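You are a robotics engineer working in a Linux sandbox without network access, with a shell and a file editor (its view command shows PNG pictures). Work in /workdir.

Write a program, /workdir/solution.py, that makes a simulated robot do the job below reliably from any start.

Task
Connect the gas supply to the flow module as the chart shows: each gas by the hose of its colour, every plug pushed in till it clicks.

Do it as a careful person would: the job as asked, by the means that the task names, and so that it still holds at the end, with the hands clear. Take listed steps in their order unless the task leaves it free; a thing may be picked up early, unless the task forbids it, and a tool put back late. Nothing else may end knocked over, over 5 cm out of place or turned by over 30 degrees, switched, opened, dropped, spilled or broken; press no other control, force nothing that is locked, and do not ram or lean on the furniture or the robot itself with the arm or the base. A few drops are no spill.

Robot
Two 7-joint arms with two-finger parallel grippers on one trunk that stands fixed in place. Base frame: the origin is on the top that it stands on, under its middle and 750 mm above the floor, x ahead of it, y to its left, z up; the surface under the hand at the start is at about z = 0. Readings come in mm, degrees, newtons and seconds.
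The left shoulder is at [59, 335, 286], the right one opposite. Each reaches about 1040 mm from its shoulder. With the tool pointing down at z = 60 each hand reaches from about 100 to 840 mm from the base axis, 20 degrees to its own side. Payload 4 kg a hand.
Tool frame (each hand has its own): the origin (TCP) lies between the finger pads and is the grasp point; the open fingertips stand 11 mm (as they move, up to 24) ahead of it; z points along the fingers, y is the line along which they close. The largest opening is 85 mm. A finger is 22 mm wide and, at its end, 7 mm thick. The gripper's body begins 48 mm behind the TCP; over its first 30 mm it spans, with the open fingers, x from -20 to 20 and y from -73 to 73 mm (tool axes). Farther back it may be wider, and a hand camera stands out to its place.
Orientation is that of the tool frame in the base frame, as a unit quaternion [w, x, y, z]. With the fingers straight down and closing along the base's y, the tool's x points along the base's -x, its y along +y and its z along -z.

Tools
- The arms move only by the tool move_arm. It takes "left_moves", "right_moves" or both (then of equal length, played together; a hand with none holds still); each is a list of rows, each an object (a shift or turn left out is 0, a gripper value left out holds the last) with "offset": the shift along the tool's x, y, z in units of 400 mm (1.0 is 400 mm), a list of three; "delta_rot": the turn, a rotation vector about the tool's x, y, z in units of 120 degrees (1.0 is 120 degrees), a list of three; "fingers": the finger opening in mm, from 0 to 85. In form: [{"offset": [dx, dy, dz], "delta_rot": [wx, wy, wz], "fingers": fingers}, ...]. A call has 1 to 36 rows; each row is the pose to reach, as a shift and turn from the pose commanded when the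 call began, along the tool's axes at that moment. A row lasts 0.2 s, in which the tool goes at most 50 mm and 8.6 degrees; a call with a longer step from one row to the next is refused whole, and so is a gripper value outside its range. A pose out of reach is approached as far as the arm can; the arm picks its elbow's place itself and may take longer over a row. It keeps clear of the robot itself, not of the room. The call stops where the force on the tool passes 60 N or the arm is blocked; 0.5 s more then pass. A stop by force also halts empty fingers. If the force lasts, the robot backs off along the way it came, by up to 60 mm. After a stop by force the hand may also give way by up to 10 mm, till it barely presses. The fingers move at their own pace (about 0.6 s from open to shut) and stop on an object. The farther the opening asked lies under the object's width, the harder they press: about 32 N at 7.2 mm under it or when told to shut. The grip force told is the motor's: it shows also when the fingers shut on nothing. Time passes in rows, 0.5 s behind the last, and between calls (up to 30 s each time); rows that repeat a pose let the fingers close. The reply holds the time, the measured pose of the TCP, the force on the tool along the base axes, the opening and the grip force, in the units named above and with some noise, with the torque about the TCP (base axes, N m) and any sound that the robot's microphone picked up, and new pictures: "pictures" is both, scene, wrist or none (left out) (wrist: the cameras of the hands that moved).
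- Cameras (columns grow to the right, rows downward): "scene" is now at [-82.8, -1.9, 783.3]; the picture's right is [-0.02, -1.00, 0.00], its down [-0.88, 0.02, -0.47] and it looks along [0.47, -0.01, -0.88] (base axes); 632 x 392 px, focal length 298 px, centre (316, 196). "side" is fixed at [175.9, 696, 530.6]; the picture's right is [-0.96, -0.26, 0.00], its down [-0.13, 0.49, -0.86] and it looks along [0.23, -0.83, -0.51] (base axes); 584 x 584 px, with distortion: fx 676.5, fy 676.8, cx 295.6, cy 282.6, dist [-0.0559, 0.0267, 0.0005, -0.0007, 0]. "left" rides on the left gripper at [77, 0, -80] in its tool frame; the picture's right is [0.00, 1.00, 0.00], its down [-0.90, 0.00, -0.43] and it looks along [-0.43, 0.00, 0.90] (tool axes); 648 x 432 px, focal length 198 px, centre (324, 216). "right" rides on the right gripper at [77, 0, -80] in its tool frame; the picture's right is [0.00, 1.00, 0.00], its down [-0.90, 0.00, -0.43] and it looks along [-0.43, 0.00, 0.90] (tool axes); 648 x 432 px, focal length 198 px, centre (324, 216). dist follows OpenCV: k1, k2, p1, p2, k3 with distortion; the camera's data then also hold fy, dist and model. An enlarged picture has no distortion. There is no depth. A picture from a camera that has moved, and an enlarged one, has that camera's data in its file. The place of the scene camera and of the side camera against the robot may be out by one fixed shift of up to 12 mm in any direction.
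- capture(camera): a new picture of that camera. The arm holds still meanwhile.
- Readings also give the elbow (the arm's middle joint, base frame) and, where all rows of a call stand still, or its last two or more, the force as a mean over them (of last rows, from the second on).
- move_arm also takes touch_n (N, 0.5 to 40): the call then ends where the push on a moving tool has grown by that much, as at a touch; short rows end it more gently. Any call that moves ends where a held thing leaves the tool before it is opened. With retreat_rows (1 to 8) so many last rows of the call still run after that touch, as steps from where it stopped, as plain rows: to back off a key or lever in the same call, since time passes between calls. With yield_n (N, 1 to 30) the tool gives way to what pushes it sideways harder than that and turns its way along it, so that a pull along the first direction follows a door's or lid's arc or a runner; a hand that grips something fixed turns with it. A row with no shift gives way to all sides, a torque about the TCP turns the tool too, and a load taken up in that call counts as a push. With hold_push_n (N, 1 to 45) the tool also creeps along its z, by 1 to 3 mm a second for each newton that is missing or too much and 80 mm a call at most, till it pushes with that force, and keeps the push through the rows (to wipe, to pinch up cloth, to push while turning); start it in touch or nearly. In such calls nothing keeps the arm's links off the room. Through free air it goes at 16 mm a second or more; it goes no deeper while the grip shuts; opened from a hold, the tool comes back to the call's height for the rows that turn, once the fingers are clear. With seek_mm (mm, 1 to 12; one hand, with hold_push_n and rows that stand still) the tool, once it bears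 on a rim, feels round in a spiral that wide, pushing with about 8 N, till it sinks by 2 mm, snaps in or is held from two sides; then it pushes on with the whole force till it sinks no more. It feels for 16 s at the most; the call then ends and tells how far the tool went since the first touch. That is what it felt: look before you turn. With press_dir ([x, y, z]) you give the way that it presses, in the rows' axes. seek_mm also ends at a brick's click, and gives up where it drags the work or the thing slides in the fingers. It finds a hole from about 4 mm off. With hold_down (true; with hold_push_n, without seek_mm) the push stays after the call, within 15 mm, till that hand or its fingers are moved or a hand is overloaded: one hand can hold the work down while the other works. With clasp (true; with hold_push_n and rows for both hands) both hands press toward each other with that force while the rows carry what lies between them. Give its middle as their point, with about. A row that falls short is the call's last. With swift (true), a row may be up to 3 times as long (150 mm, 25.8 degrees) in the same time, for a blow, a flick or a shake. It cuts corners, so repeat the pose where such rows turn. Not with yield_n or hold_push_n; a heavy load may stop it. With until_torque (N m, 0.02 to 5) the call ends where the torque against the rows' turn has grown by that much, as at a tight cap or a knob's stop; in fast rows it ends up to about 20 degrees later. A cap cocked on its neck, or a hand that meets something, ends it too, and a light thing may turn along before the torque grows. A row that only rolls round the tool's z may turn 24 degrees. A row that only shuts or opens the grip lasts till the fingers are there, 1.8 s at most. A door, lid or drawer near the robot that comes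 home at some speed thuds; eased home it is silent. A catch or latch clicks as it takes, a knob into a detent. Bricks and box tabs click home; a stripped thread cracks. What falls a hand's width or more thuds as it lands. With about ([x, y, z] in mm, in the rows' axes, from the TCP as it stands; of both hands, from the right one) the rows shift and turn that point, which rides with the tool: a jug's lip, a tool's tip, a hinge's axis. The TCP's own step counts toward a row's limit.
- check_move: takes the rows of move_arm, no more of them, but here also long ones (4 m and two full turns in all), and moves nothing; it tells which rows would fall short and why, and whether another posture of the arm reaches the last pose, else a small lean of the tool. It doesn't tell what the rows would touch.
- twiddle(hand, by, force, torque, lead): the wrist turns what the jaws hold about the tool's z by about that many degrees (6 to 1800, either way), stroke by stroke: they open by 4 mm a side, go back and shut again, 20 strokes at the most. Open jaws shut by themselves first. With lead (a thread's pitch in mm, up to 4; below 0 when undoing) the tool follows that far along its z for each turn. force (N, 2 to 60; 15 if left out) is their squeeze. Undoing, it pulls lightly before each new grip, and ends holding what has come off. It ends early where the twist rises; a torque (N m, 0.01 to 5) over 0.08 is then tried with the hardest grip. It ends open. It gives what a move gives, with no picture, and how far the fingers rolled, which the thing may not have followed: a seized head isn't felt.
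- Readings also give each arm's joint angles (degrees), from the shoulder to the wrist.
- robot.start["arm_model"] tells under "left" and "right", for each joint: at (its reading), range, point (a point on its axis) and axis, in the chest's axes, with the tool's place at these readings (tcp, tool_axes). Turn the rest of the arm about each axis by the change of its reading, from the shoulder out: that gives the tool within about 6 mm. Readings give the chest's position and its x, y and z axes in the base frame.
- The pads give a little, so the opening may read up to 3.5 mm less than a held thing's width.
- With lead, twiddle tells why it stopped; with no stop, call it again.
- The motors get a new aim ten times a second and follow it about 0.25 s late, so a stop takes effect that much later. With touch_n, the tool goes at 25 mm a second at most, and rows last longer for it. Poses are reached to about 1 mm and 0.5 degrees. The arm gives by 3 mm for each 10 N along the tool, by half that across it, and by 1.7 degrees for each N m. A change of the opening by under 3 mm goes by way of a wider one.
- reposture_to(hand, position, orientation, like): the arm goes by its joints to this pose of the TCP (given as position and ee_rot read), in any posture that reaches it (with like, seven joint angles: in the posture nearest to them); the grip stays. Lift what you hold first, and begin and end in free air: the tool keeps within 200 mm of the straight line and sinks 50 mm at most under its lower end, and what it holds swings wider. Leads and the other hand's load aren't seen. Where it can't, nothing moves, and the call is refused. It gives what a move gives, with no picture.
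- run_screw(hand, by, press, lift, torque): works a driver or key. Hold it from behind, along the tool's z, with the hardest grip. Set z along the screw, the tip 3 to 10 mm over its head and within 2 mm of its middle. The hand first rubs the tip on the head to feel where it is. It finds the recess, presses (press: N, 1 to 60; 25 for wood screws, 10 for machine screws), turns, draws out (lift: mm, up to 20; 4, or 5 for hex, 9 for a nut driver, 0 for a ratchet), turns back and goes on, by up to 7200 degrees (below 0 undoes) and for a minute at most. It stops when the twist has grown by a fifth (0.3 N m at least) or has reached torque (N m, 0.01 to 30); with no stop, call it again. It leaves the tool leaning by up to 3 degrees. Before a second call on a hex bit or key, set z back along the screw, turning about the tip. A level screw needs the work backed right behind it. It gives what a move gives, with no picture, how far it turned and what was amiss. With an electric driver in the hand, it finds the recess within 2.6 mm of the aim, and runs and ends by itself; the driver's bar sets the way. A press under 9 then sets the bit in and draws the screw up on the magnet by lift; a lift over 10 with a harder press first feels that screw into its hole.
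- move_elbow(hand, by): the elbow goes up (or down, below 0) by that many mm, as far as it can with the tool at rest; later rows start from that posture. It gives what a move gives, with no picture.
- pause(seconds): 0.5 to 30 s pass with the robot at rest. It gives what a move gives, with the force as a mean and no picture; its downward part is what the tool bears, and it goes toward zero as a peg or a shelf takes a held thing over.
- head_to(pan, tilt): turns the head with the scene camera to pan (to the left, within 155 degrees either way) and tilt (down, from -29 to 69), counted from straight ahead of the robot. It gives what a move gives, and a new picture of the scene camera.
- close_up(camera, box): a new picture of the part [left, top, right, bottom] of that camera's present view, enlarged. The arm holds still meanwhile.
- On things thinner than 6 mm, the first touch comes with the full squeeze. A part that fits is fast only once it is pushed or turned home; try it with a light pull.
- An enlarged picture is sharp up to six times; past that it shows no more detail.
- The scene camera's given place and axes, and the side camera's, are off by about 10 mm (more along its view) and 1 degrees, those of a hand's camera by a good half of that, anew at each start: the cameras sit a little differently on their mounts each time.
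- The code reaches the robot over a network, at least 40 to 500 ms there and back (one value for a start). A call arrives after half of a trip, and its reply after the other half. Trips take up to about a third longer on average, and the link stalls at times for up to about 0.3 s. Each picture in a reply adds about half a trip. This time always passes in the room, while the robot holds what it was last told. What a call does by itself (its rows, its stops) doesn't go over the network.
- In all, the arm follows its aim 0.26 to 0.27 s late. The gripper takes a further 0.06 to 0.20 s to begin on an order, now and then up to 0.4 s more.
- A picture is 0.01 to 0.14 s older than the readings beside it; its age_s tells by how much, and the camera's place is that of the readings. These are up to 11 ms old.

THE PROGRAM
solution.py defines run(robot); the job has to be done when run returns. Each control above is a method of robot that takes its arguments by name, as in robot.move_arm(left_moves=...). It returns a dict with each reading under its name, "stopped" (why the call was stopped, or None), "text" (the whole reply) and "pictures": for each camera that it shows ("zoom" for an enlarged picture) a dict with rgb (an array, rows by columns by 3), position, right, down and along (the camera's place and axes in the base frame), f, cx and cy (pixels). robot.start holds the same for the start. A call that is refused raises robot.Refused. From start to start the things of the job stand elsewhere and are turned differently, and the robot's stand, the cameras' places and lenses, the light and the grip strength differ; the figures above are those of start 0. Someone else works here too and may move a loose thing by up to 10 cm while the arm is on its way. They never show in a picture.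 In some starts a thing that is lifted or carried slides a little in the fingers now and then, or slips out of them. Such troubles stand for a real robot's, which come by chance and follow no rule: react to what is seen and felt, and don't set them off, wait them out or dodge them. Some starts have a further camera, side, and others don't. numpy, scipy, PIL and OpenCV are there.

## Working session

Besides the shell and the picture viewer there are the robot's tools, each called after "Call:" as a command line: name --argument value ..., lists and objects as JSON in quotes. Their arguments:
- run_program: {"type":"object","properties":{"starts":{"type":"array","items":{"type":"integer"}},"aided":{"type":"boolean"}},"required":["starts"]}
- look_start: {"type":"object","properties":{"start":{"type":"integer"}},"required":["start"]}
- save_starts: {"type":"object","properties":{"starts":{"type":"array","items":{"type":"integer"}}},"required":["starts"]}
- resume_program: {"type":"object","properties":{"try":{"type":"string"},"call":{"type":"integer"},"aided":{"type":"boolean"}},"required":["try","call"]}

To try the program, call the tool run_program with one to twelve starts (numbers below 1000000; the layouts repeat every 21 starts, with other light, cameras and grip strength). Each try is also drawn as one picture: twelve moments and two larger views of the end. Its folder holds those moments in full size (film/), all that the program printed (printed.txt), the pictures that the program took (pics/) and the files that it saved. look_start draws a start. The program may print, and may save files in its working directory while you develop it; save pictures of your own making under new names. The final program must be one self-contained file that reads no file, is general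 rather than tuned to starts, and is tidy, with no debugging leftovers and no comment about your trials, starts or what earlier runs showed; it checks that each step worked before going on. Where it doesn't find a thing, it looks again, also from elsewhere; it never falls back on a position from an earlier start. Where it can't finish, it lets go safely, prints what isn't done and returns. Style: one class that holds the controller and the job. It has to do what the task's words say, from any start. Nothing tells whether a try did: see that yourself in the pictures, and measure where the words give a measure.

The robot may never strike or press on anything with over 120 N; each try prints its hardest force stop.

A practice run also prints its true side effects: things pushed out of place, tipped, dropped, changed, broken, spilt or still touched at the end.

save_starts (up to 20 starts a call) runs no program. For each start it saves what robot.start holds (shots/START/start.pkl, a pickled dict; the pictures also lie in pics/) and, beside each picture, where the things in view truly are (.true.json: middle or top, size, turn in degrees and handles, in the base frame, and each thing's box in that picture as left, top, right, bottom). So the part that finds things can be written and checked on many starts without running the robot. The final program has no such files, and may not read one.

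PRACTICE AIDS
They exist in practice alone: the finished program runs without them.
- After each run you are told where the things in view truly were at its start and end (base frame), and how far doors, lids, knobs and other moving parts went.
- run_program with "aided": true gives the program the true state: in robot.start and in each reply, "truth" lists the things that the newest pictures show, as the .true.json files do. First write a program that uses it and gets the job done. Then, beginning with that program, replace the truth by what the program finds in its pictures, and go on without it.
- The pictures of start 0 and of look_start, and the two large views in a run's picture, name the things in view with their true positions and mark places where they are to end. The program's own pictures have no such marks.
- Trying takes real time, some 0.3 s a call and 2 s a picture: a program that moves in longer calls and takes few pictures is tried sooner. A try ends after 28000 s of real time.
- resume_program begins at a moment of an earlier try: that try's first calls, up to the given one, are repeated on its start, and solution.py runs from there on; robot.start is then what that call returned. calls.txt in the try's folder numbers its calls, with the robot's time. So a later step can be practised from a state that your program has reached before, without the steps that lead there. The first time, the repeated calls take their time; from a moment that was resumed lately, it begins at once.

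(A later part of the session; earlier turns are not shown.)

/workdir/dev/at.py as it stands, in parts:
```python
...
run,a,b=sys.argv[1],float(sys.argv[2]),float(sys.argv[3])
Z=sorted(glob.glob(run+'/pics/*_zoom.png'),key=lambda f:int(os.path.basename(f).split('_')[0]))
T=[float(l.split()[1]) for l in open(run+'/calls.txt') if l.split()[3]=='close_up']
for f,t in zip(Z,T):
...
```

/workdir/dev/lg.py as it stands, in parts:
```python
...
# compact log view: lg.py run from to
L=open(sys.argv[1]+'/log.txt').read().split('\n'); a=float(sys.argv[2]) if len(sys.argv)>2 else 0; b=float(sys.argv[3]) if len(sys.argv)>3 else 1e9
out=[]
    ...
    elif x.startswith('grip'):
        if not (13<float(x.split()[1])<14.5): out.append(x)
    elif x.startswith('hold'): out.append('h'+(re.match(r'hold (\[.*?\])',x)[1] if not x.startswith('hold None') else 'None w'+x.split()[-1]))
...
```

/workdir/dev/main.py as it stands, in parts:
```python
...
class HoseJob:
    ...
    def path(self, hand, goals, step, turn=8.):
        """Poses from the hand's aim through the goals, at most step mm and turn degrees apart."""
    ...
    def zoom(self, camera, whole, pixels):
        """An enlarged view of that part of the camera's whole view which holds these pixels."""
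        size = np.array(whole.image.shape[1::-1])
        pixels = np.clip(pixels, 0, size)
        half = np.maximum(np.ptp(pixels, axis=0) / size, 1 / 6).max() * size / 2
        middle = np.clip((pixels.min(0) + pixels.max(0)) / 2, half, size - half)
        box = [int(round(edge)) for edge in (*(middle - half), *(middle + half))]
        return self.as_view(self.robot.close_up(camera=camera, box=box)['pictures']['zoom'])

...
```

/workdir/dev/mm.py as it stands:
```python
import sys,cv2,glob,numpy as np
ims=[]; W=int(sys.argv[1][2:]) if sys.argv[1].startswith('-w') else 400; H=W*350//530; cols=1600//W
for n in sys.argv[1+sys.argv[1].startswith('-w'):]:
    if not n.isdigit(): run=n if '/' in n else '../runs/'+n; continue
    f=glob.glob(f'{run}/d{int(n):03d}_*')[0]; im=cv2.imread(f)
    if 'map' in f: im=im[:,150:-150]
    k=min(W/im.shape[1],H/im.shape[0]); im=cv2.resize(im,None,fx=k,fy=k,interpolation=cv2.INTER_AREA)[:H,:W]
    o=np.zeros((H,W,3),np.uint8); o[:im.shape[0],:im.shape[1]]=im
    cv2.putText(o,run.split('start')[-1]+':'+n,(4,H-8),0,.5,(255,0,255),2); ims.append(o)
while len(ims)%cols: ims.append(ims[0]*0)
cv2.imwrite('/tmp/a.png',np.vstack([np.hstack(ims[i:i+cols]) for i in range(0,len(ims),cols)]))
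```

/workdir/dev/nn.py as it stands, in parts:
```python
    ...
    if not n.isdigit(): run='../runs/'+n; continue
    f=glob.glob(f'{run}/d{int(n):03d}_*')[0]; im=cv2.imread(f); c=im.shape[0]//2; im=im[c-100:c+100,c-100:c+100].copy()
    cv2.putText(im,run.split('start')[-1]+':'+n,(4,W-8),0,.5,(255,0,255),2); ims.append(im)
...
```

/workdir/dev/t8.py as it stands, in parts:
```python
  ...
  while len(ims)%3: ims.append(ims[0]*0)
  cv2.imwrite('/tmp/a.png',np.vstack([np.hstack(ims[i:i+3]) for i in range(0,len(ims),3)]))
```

```bash
cd /workdir/dev; sed -i "s/if not (13<float(x.split()\[1\])<14.5): out.append(x)/if not (13<float(x.split()[1])<14.5) or float(x.split()[3])>27.5: out.append(x)/" lg.py; for s in 21 29 27 9 10 12; do echo "== $s"; python lg.py ../runs/015_start$s | sed 's/the commanded pose is now[^{]*//g; s/STOP  it sank[^|]*|//g; s/ d0[0-9]*_insp.jpg//g' | cut -c1-330; done
```

```text
== 21
STOP None  {right: ([0.9, 0.6, 7. , -0.1, -0.1, -0.1]), left: ([-1. , -1.3, 1.9, -0.1, 0.2, 0.3])} {right: [0.5, 0.4, -0.3], left: [-0.1, -0.3, 0
54 s0l10 green(412,-28,-109)>14 R r108 y-18 c4.0 d001 | ref r108 o28 c3.97 u0 | grip 4.3 z 25.9 | LAID 165,62,26,-18
87 s0l10 red(380,112,-93)>01 R r49 y32 c5.5 d003 | ref r49 o50 c5.55 u0 | grip 2.4 z 27.0 | LAID 191,155,30,88
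122 s0l10 brown(369,-208,82)>11 L r0 y42 c4.2 d005 | ref r0 o34 c3.77 u18 | h[-5. 0.9 22.6 17.4] OK
162 s1l9 green(276,28,-64)>03 L r0 y-54 c0.3 d007 | ref r0 o30 c0.09 u0 | grip 13.5 z 27.9 | h[2.2 0.8 19.7 6.2] OK
203 s2l8 brown(305,-185,43)>00 L r0 y43 c2.2 d009 | ref r0 o25 c2.05 u-42 | grip 14.0 z 28.8 | ease [0.6 1.7 2.3] | LAID 265,-215,29,90
244 s2l8 green(239,-37,-119)>14 R r0 y-119 c0.7 d011 | ref r0 o25 c0.05 u0 | ease [1.2 2.9 -0.6] | h[-8.1 0.1 20. 6.9] OK
288 s3l7 red(203,44,-121)>01 R r0 y-121 c0.7 d013 | ref r0 o20 c0.26 u0 | h[-6.2 0.1 20.4 7.2] OK
327 s4l6 brown(265,-191,77)>00 L r34 y72 c2.9 d015 | ref r34 o20 c2.94 u0 | grip 2.4 z 24.7 | LAID 279,-307,25,104
369 s4l6 brown(266,-276,97)>00 L r0 y97 c0.3 d017 | ref r0 o25 c0.01 u0 | h[-2.1 0.9 19. 7.8] OK
406 s5l5 red(181,108,-107)>13 R r0 y-107 c2.0 d019 | ref r0 o25 c1.52 u-30 | h[-6.7 0.1 20.8 3.7] OK
450 s6l4 yellow(148,-6,-49)>04 R r0 y-49 c0.2 d021 | ref r0 o25 c0.00 u0 | h[-0.2 0.1 17.4 7.4] OK
484 s7l3 yellow(246,-16,-69)>12 R r121 y-96 c5.8 d023 | ref r121 o20 c5.77 u0 | grip 3.4 z 24.1 | LAID 95,143,25,-16
525 s7l3 yellow(186,74,-28)>12 R r0 y-28 c0.1 d025 | ref r0 o25 c0.01 u0 | h[-1.3 0.1 19.3 7.8] OK
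558 s8l2 blue(302,-98,109)>10 R r212 y-84 c9.8 d027 | ref r212 o20 c9.77 u0 | ease [-3. 1.8 -0.3] | grip 3.3 z 24.3 | STOP None  {right: ([13.7, -1.5, 1.4, 12. , 0.1, 0.1])} {right: [-0.2, 0.2, -0.7]} | ease [13.7 -1.5 1.4] | LAID 306,-303,25,-127
597 s8l2 blue(310,-108,113)>10 L r0 y113 c7.9 d029 | ref r0 o20 c5.88 u-42 | ease [22.1 -37.3 3.3] | grip 0.0 z 28.6 | take False
637 s8l2 blue(289,-64,90)>10 L r169 y94 c6.9 d031 | ref r169 o20 c6.86 u0 | grip 3.0 z 24.2 | LAID 323,-306,27,120 | STOP None  {left: ([-2.4, 2.9, -15.8, -0. , -0.5, -0.])} {left: [-0.4, -1.2, 1.2]} | ease [-2.4 2.9 -15.8]
686 s8l2 blue(317,-85,99)>10 L r0 y99 c0.8 d033 | ref r0 o25 c0.68 u18 | h[3.8 0.9 18.2 6.6] | hNone w13.8 | INS False | LAID 330,-74,28,0
729 s8l2 blue(332,-72,30)>10 L r0 y20 c0.9 d035 | ref r0 o25 c0.82 u0 | h[1.7 0.8 20. 6.3] OK
759 s9l1 blue(259,-108,91)>02 L r0 y91 c2.9 d037 | ref r0 o20 c1.54 u30 | h[-1.6 0.8 20.4 3.7] OK | INSPECT 0 True [0.6, 0.4, 0.0, 0.4, 0.0] | INSPECT 1 True [0.0, 0.6, 0.4, 0.4, 0.4]
== 29

54 s0l10 red(386,77,-93)>01 R r34 y27 c8.2 d001 | ref r34 o50 c8.20 u0 | ease [-1.2 -0.3 9.7] | take False
72 s0l10 red(386,76,-93)>01 R r49 y-28 c9.3 d003 | ref r49 o50 c9.35 u0 | grip 0.2 z 27.5 | take False
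92 s0l10 red(389,80,-92)>01 L r276 y4 c10.1 d005 | ref r276 o28 c10.14 u0 | grip 3.6 z 23.9 | STOP None  {left: ([112.7, 107.8, 1.9, -28.9, -0.7, 0.4])} {left: [-0.1, 0.8, -0.7]} | ease [112.7 107.8 1.9] | ease [-0.3 0.2 2.1] | LAID 283,270,28,27
128 s0l10 red(391,92,-114)>01 R r186 y-33 c7.6 d007 | ref r186 o20 c7.57 u0 | grip 3.4 z 24.9 | LAID 139,152,25,30
168 s0l10 blue(364,-62,50)>10 R r0 y40 c0.2 d009 | ref r0 o30 c0.13 u0 | h[0.7 2.1 20.8 6.6] OK
199 s1l9 red(345,139,-19)>01 R r0 y-19 c0.1 d011 | ref r0 o25 c0.01 u0 | h[-2.7 2.1 20.2 6.2] OK
229 s2l8 red(323,6,-73)>13 R r0 y-73 c0.2 d013 | ref r0 o25 c0.01 u0 | h[-3.4 2.1 20.7 6.9] OK
263 s3l7 blue(334,-36,50)>02 R r0 y50 c0.5 d015 | ref r0 o25 c0.48 u0 | h[-0. 2.1 20.1 6.7] OK
295 s4l6 green(288,-8,-90)>03 R r0 y-90 c0.3 d017 | ref r0 o25 c0.01 u0 | ease [0.1 1.7 5.1] | grip 13.8 z 31.0 | ease [0.7 -0.6 4.7] | LAID 307,12,31,-90
335 s4l6 green(305,6,-88)>03 R r0 y-88 c1.1 d019 | ref r0 o25 c0.80 u0 | h[-3.8 2.1 20.8 3.3] OK
371 s5l5 green(259,-0,-93)>14 R r93 y-70 c3.8 d021 | ref r93 o20 c3.83 u0 | grip 2.6 z 25.5 | LAID 140,121,25,-16
409 s5l5 green(227,81,-15)>14 R r0 y-15 c1.9 d023 | ref r0 o35 c1.04 u0 | hNone w14.1 | LAID 192,110,27,-45
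444 s5l5 green(201,100,-47)>14 R r0 y-47 c1.0 d025 | ref r0 o25 c0.87 u0 | h[-4.4 2.1 21.4 6.5] OK
482 s6l4 yellow(181,-8,-55)>04 R r0 y-55 c0.2 d027 | ref r0 o25 c0.01 u0 | h[-2.2 2.1 20.3 6.4] OK
516 s7l3 yellow(136,-66,-66)>12 R r0 y-116 c2.3 d029 | ref r0 o49 c1.93 u0 | h[-2.3 2.1 20.5 6.1] OK
554 s8l2 brown(232,-22,149)>11 R r64 y-40 c3.7 d031 | ref r64 o20 c3.73 u0 | ease [-0.2 -0.3 -0.4] | grip 2.6 z 24.2 | LAID 341,41,25,40
587 s8l2 brown(278,22,-162)>11 R r34 y14 c3.7 d033 | ref r34 o20 c3.72 u0 | ease [-0.3 0.6 3.1] | take False
609 s8l2 brown(276,23,-160)>11 R r0 y-160 c5.1 d035 | ref r0 o20 c4.05 u0 | hNone w13.9 | LAID 294,11,28,-135
653 s8l2 brown(280,10,-150)>11 R r0 y-150 c2.6 d037 | ref r0 o25 c1.39 u0 | ease [2.2 0.4 1.6] | h[-11.4 2. 23.2 8.4] | h[-11.1 2.1 25.1 8.8] |  push F['[10.5, -0.6, 0.9]'] | push F['[0.0, 0.3, -0.2]'] | h[-10.8 2.1 25.1 2.2] |  push F['[11.3, 0.2, 1.7]'] | push F['[0.2, 0.3, 0.0]'] OK
742 s9l1 brown(170,-53,130)>00 L r0 y130 c2.8 d039 | ref r0 o25 c2.20 u42 | grip 6.7 z 26.2 | take False
783 s9l1 brown(174,-80,123)>00 L r0 y123 c2.8 d041 | ref r0 o20 c2.26 u42 | ease [-18.6 32.9 4.3] | hNone w13.7 | ease [0. -0.4 3.7] | LAID 168,-146,30,135
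830 s9l1 brown(177,-135,133)>00 L r0 y123 c2.5 d043 | ref r0 o30 c1.95 u0 | h[1. 0.1 17.4 3.4] | hNone w13.9 | INS False | LAID 335,259,27,90
875 s9l1 brown(318,231,57)>00 R r34 y-118 c2.9 d045 | ref r34 o20 c2.94 u0 | grip 2.7 z 25.0 | LAID 242,188,26,-164
920 s9l1 brown(264,211,45)>00 R r0 y35 c0.2 d047 | ref r0 o30 c0.08 u0 | h[0. 2.1 19.6 8.3] OK | INSPECT 0 True [0.2, 0.6, 0.4, 0.2, 0.6] | INSPECT 1 True [0.4, 1.2, 0.6, 1.0, 0.8]
== 27

58 s0l10 blue(381,-68,103)>02 L r137 y31 c6.0 d001 | ref r137 o42 c5.95 u0 | grip 2.6 z 26.1 | LAID 120,-52,47,-49
104 s0l10 green(361,24,-96)>03 L r0 y-56 c2.5 d003 | ref r0 o44 c2.34 u0 | h[-6.1 0.5 22.8 17.8] OK
143 s1l9 green(319,26,-96)>14 R r0 y-96 c0.6 d005 | ref r0 o25 c0.06 u0 | h[-1.9 1.6 19.7 7.1] OK
188 s2l8 blue(325,-34,36)>10 R r0 y36 c3.4 d007 | ref r0 o20 c1.49 u-18 | ease [-15.4 -9.2 -0.3] | ease [-12. -6.6 -0.3] | hNone w13.4 | ease [-2.1 0.2 12.4] | LAID 316,-104,39,45
231 s2l7 blue(339,-91,32)>10 R r64 y34 c3.4 d009 | ref r64 o28 c3.40 u0 | grip 3.0 z 23.6 | LAID 356,-250,30,-246
279 s2l8 red(390,-93,-60)>01 R r49 y-20 c3.5 d011 | ref r49 o42 c3.54 u0 | grip 3.1 z 24.1 | LAID 257,-79,24,60
320 s2l7 red(302,-68,8)>01 R r0 y8 c0.0 d013 | ref r0 o25 c0.01 u0 | h[-0.3 1.5 19.2 6.5] OK
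358 s3l7 red(180,-80,-117)>13 R r124 y39 c4.0 d015 | ref r124 o28 c3.98 u0 | grip 3.0 z 23.7 | LAID 329,148,24,45
398 s3l7 blue(345,-252,-41)>10 L r0 y-21 c4.9 d017 | ref None
420 s3l7 red(243,54,-121)>13 R r0 y-121 c1.7 d019 | ref r0 o25 c1.18 u18 | h[-2.6 1.6 18.7 6.1] OK
468 s4l5 yellow(172,-12,137)>04 L r0 y137 c0.7 d021 | ref r0 o25 c0.01 u0 | h[3. 0.2 20.4 7.3] OK
518 s5l4 yellow(137,62,159)>12 L r0 y159 c0.5 d023 | ref r0 o25 c0.02 u0 | h[1.6 0.4 18.3 6.7] OK
564 s6l3 blue(306,-236,158)>10 L r0 y138 c4.2 d025 | ref None
587 s6l3 brown(171,-178,92)>11 L r64 y-93 c5.8 d027 | ref r64 o13 c5.85 u0 | grip 2.7 z 27.5 | LAID 327,-334,26,-30
630 s6l3 brown(229,-206,105)>11 L r0 y105 c0.3 d029 | ref r0 o25 c0.00 u0 | h[-0.4 0.3 20.1 7.5] OK
671 s7l2 brown(113,-145,125)>00 L r0 y125 c0.4 d031 | ref r0 o25 c0.01 u0 | h[-0.2 0.3 19.8 8.6] OK
713 s8l1 blue(298,-234,163)>10 L r0 y183 c9.6 d033 | ref r0 o20 c10.01 u42 | h[1.8 0.3 19.6 7.4] OK
759 s9l1 blue(233,-80,136)>02 L r0 y136 c1.6 d035 | ref r0 o25 c1.23 u30 | h[-4.8 0.3 22.5 6.] OK | INSPECT 0 True [0.6, 0.6, 0.6, 0.6, 0.6] | INSPECT 1 True [0.4, 0.8, 0.4, 0.8, 0.8]
== 9

56 s0l10 red(411,41,-63)>01 R r154 y-48 c4.2 d001 | ref r154 o28 c4.16 u0 | grip 3.4 z 24.7 | ease [-0.3 -0.7 2.2] | LAID 198,181,27,15
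86 s0l10 red(346,210,24)>01 R r0 y24 c0.1 d003 | ref r0 o25 c0.02 u0 | h[-0.3 -2. 19. 7.] OK
116 s1l9 red(352,38,-53)>13 R r0 y-53 c0.2 d005 | ref r0 o25 c0.00 u0 | h[0.3 -2. 18.4 7.2] OK
149 s2l8 green(325,126,-65)>03 R r0 y-65 c0.2 d007 | ref r0 o25 c0.00 u0 | h[-0.2 -1.8 19.3 6.9] OK
184 s3l7 green(288,91,-56)>14 R r64 y-61 c3.2 d009 | ref r64 o20 c3.24 u0 | grip 3.3 z 24.2 | LAID 177,14,25,-28
222 s3l7 blue(278,-207,83)>10 L r0 y83 c0.5 d011 | ref r0 o25 c0.01 u0 | h[-3. -0.4 21. 6.6] OK
264 s4l6 blue(395,-190,22)>02 L r93 y13 c3.7 d013 | ref r93 o20 c3.69 u0 | grip 3.6 z 24.1 | ease [0.9 -0.2 2.9] | LAID 250,-321,28,60
300 s4l6 blue(316,-250,54)>02 L r0 y54 c0.2 d015 | ref r0 o25 c0.00 u0 | h[-2.1 -0.5 20.9 7.2] OK
336 s5l5 green(248,12,-12)>14 L r0 y-12 c4.1 d017 | ref r0 o25 c3.12 u42 | hNone w14.1 | LAID 290,11,27,-45
374 s5l5 green(297,-0,-39)>14 L r0 y-39 c1.5 d019 | ref r0 o25 c1.41 u18 | h[-0.4 -0.5 20.7 8.8] OK
408 s6l3 yellow(132,-28,-160)>04 R r0 y-160 c0.7 d021 | ref r0 o25 c0.00 u0 | h[2.4 -2. 17.3 7.4] OK
454 s7l2 yellow(221,-83,-109)>12 R r0 y-109 c4.5 d023 | ref r0 o20 c4.14 u0 | ease [0.3 0. 1.9] | grip 13.5 z 27.8 | h[2.2 -2. 19.7 7.1] OK
492 s8l2 brown(215,-21,95)>11 R r49 y-85 c3.0 d025 | ref r49 o20 c3.03 u0 | grip 3.5 z 25.1 | LAID 249,-182,25,-75
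530 s8l2 brown(236,-132,107)>11 L r0 y107 c0.6 d027 | ref r0 o25 c0.01 u0 | h[-4.5 -0.4 21.2 7.9] OK
570 s9l1 brown(197,-52,88)>00 L r0 y88 c0.3 d029 | ref r0 o25 c0.00 u0 | h[-4.5 -0.3 21.3 8.5] OK | INSPECT 0 True [0.6, 0.8, 0.4, 0.6, 0.4] | INSPECT 1 True [0.4, 0.8, 0.4, 1.4, 0.4]
== 10

58 s0l10 red(436,96,-58)>01 R r0 y-28 c1.4 d001 | ref r0 o44 c1.31 u0 | h[1.5 -2.3 18.5 7.1] OK
91 s1l9 blue(425,-170,65)>10 R r0 y25 c1.4 d003 | ref r0 o35 c1.19 u0 | h[-2.5 -2.2 22.2 17.6] | h[-2.2 -2.1 21.9 17.8] | STOP None  {right: ([14.5, -1. , 3.7, 1.9, -0.9, -1.7])} {right: [-7.9, 9.3, -6.7]} | push F['[5.5, -1.0, 3.4]'] | push T | INS True
151 s2l8 blue(449,18,48)>02 L r152 y56 c4.6 d005 | ref r152 o28 c4.59 u0 | grip 3.7 z 24.5 | ease [-48.3 197.7 0.5] | LAID 353,-110,26,58
193 s2l8 blue(445,12,51)>02 L r109 y46 c4.3 d007 | ref r109 o20 c4.32 u0 | grip 3.3 z 24.9 | ease [50.1 174.4 1.5] | LAID 378,-75,25,46
226 s2l8 blue(446,10,53)>02 L r94 y43 c5.3 d009 | ref r94 o28 c5.29 u0 | grip 3.0 z 23.9 | ease [21.2 78.8 0.] | LAID 369,-147,26,51
263 s2l8 blue(447,-54,16)>02 L r100 y75 c6.0 d011 | ref r100 o20 c6.01 u0 | grip 2.3 z 25.2 | ease [45.6 171.7 -0.3] | LAID 376,-130,25,74
299 s2l8 red(391,80,-56)>13 R r0 y-56 c0.4 d013 | ref r0 o25 c0.01 u0 | h[0.6 -2.1 19.5 6.] OK
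338 s3l7 green(386,16,-64)>03 R r0 y-64 c0.2 d015 | ref r0 o25 c0.00 u0 | h[0.8 -2.1 19.1 7.4] OK
374 s4l6 green(353,-4,-78)>14 R r0 y-78 c0.3 d017 | ref r0 o25 c0.02 u0 | h[1.3 -2.1 18.9 7.8] OK
410 s5l5 brown(272,-62,64)>00 R r0 y54 c0.3 d019 | ref r0 o25 c0.07 u0 | ease [0.6 -0.3 -0.7] | h[-3.2 -2. 19.1 7.3] OK | STOP None  {right: ([2. , -1.8, -30.6, -0.1, 0.1, 0.5])} {right: [0.5, 0.2, 0.1]}
447 s6l4 yellow(183,91,-70)>04 R r0 y-70 c0.2 d021 | ref r0 o25 c0.02 u0 | h[2.3 -2.1 19.4 6.7] OK
484 s7l3 yellow(292,29,-67)>12 R r64 y-85 c3.2 d023 | ref r64 o20 c3.18 u0 | grip 3.3 z 24.9 | LAID 235,235,26,-75
525 s7l3 yellow(251,168,-83)>12 R r0 y-83 c0.3 d025 | ref r0 o25 c0.02 u0 | h[1.6 -2.2 18.9 8.] OK
562 s8l2 brown(166,-74,-145)>11 R r0 y-145 c0.5 d027 | ref r0 o25 c0.01 u0 | h[1. -2.2 18.8 8.1] OK
603 NEXT seated 9 loose 1 None d029_map.jpg
608 NEXT seated 9 loose 0 None d030_map.jpg | INSPECT 0 True [0.2, 0.0, None, 0.0, 0.0] | INSPECT 1 True [1.2, 0.4, 0.4, 0.4, 0.4]
622 s9l1 blue(445,-54,23)>02 L r123 y50 c7.2 d033 | ref r123 o20 c7.23 u0 | grip 3.1 z 24.9 | LAID 113,-63,30,-15
665 s9l1 blue(240,-65,-12)>02 L r0 y-12 c0.0 d035 | ref r0 o25 c0.00 u0 | h[-0.1 -0.6 20.3 6.7] OK | INSPECT 0 True [0.4, 0.4, 0.4, 0.4, 0.2] | INSPECT 1 True [1.2, 0.4, 0.2, 0.2, 0.2]
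== 12

56 s0l10 red(378,56,-84)>01 R r154 y-36 c4.5 d001 | ref r154 o35 c4.48 u0 | grip 3.0 z 24.1 | LAID 247,314,26,-15
88 s0l10 red(371,226,-44)>01 R r0 y-24 c0.4 d003 | ref r0 o30 c0.26 u0 | h[-2.2 -0.3 21. 6.5] | h[-2.6 -0.2 21.5 5.9] |  push F['[6.1, 0.4, 1.8]'] | push F['[0.7, -0.2, 0.0]'] OK
146 s1l9 blue(368,-85,94)>02 R r0 y44 c3.1 d005 | ref r0 o49 c2.98 u0 | h[0.2 -0.3 23. 17.9] OK
182 s2l8 red(351,58,-49)>13 R r0 y-49 c0.2 d007 | ref r0 o25 c0.01 u0 | h[-0.8 -0.2 21.4 6.2] OK
219 s3l7 blue(321,-40,-31)>10 R r0 y-31 c0.1 d009 | ref r0 o25 c0.02 u0 | h[-1.2 -0.2 21.1 6.] OK
255 s4l6 green(340,33,-58)>03 R r0 y-58 c0.2 d011 | ref r0 o25 c0.00 u0 | h[-1.2 -0.3 21.4 7.2] OK
293 s5l5 green(262,19,-81)>14 R r0 y-81 c3.2 d013 | ref r0 o20 c3.03 u0 | ease [0. 1.7 2.8] | grip 13.5 z 28.7 | ease [-0.7 0.6 2.2] | LAID 305,55,29,-90
336 s5l4 green(303,44,-82)>14 R r0 y-82 c1.2 d015 | ref r0 o25 c0.93 u0 | h[0.6 -0.2 19.9 7.8] OK
373 s6l4 brown(254,-216,91)>11 L r0 y91 c0.5 d017 | ref r0 o25 c0.00 u0 | h[-3.9 -1.4 20.9 6.9] | h[-4. -1.5 21. 6.1] |  push F['[6.4, -0.5, 1.3]'] | push T | INS True
432 s7l3 yellow(231,60,-92)>04 R r109 y-83 c3.8 d019 | ref r109 o20 c3.84 u0 | grip 3.7 z 24.2 | LAID 360,303,29,-135 | STOP None  {right: ([-1.4, -1.9, -51.1, 0.3, -0.3, -0.1])} {right: [-0.1, -0.3, -0.5]} | ease [-1.4 -1.9 -51.1]
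488 s7l3 yellow(298,216,-127)>04 R r0 y-127 c0.4 d021 | ref r0 o25 c0.00 u0 | h[2.5 -0.3 19.2 7.] OK
526 s8l2 yellow(201,44,-84)>12 R r0 y-74 c0.8 d023 | ref r0 o25 c0.03 u0 | h[3.1 -0.3 19.2 7.3] OK
562 s9l1 brown(24,220,114)>00 R r0 y94 c1.5 d025 | ref r0 o35 c1.06 u0 | h[0.1 -0.2 22.5 18.9] OK | INSPECT 0 True [0.0, 0.4, 0.0, 0.0, -0.4] | INSPECT 1 True [0.2, 1.0, 0.0, 0.6, 0.4]
```

```bash
cd /workdir/dev; cat > st.py <<'E'
# st.py RUNNAME n n ... : for each near picture number: the near map, the pre-grip picture and the following hold picture
import sys,re,os,glob,cv2,numpy as np
tiles=[]; S=176
for n in sys.argv[1:]:
    if not n.isdigit():
        run='../runs/'+n
        Z=sorted(glob.glob(run+'/pics/*_zoom.png'),key=lambda f:int(os.path.basename(f).split('_')[0]))
        T=[float(l.split()[1]) for l in open(run+'/calls.txt') if l.split()[3]=='close_up']
        L=open(run+'/log.txt').read().split('\n'); continue
    k=[i for i,l in enumerate(L) if f'd{int(n):03d}_near' in l][0]; t=float(re.match(r'\[(\d+)',L[k])[1])
    im=cv2.imread(glob.glob(f'{run}/d{int(n):03d}_*')[0]); c=im.shape[0]//2; im=cv2.resize(im[c-110:c+110,c-110:c+110],(S,S),interpolation=cv2.INTER_AREA)
    cv2.putText(im,run.split('start')[-1]+':'+n,(4,S-8),0,.5,(255,0,255),2)
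    h=np.zeros((S,S,3),np.uint8); g=cv2.imread(f'{run}/g{int(n):03d}.jpg') if os.path.exists(f'{run}/g{int(n):03d}.jpg') else None
    g=h.copy() if g is None else cv2.resize(g,(S,S),interpolation=cv2.INTER_AREA)
    for l in L[k+1:]:
        if 'NEXT' in l: break
        if ' hold ' in l:
            th=float(re.match(r'\[(\d+)',l)[1]); j=int(np.argmin(np.abs(np.array(T)-th)))
            if abs(T[j]-th)<1.5: z=cv2.imread(Z[j]); h=cv2.resize(z[:,108:-108],(S,S),interpolation=cv2.INTER_AREA)
    tiles.append(np.hstack([im,g,h]))
while len(tiles)%3: tiles.append(tiles[0]*0)
cv2.imwrite('/tmp/a.png',np.vstack([np.hstack(tiles[i:i+3]) for i in range(0,len(tiles),3)]))
E
python st.py 015_start29 18 24 36 38 42 44 2 4 015_start21 8 10 34 015_start12 14 4 18 015_start9 18 015_start27 8 015_start10 4 6
```

```text
(no output)
```

View /tmp/a.png

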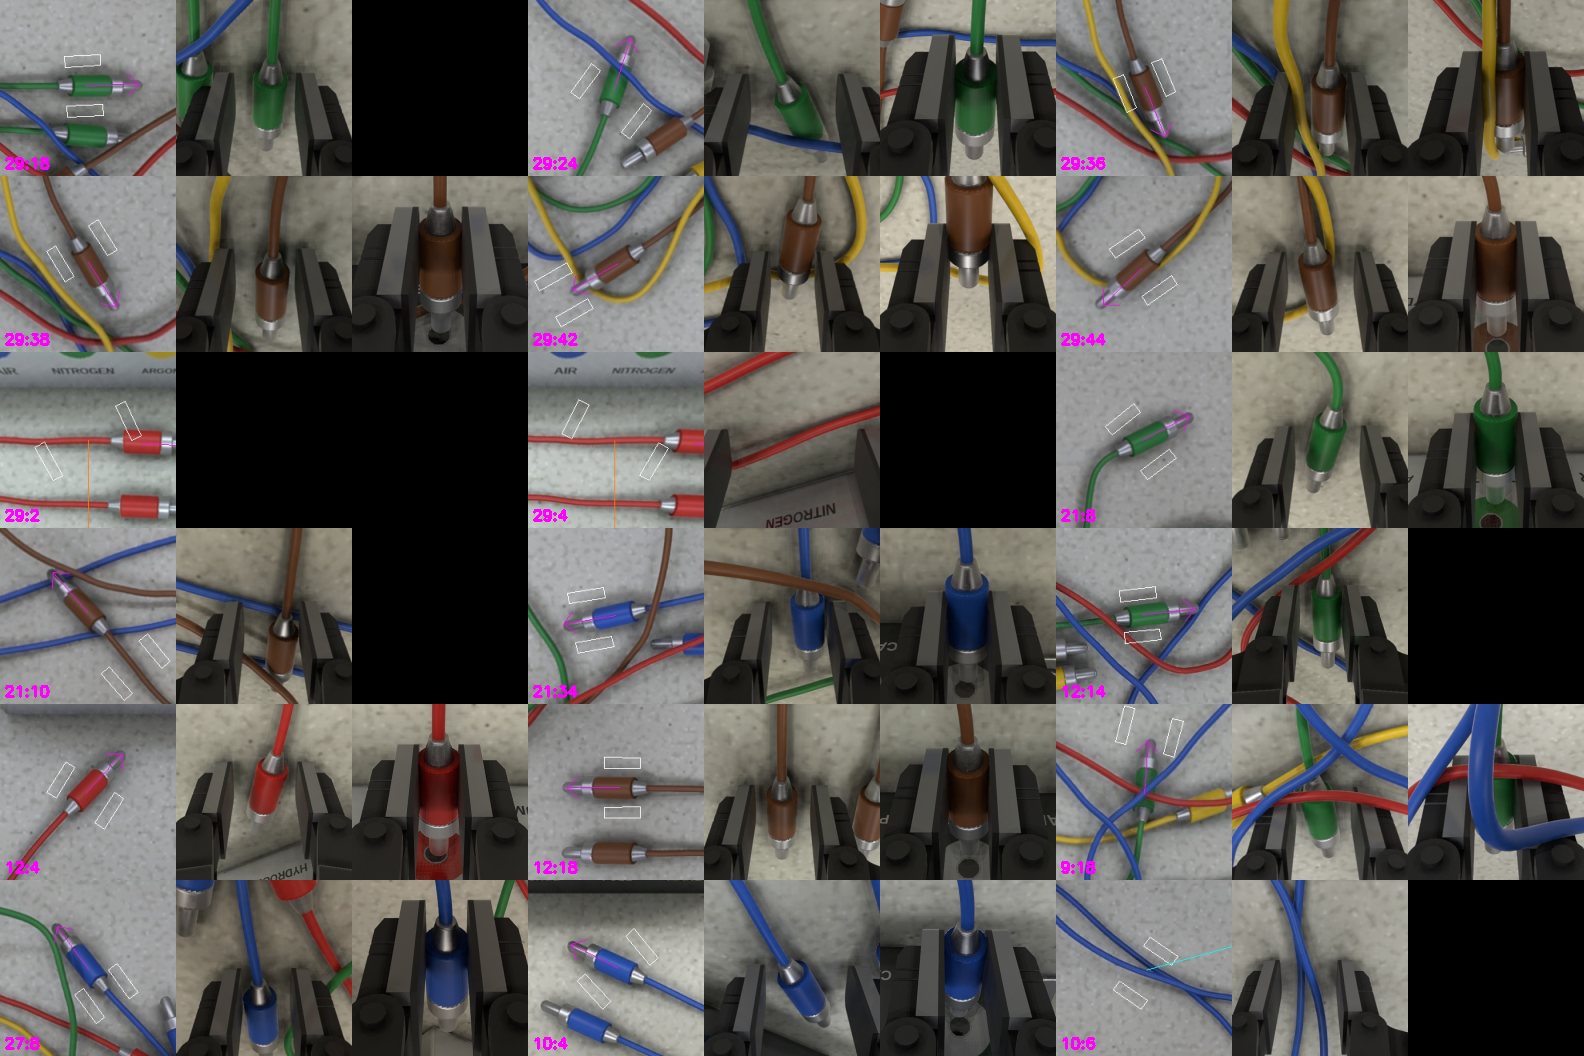

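```bash
cd /workdir/dev; python mm.py 015_start10 3 5 7 9 11 13 29 33 015_start27 1 3 7 9 11 17 25 33 015_start21 1 3 5 27
```

```text
(no output)
```

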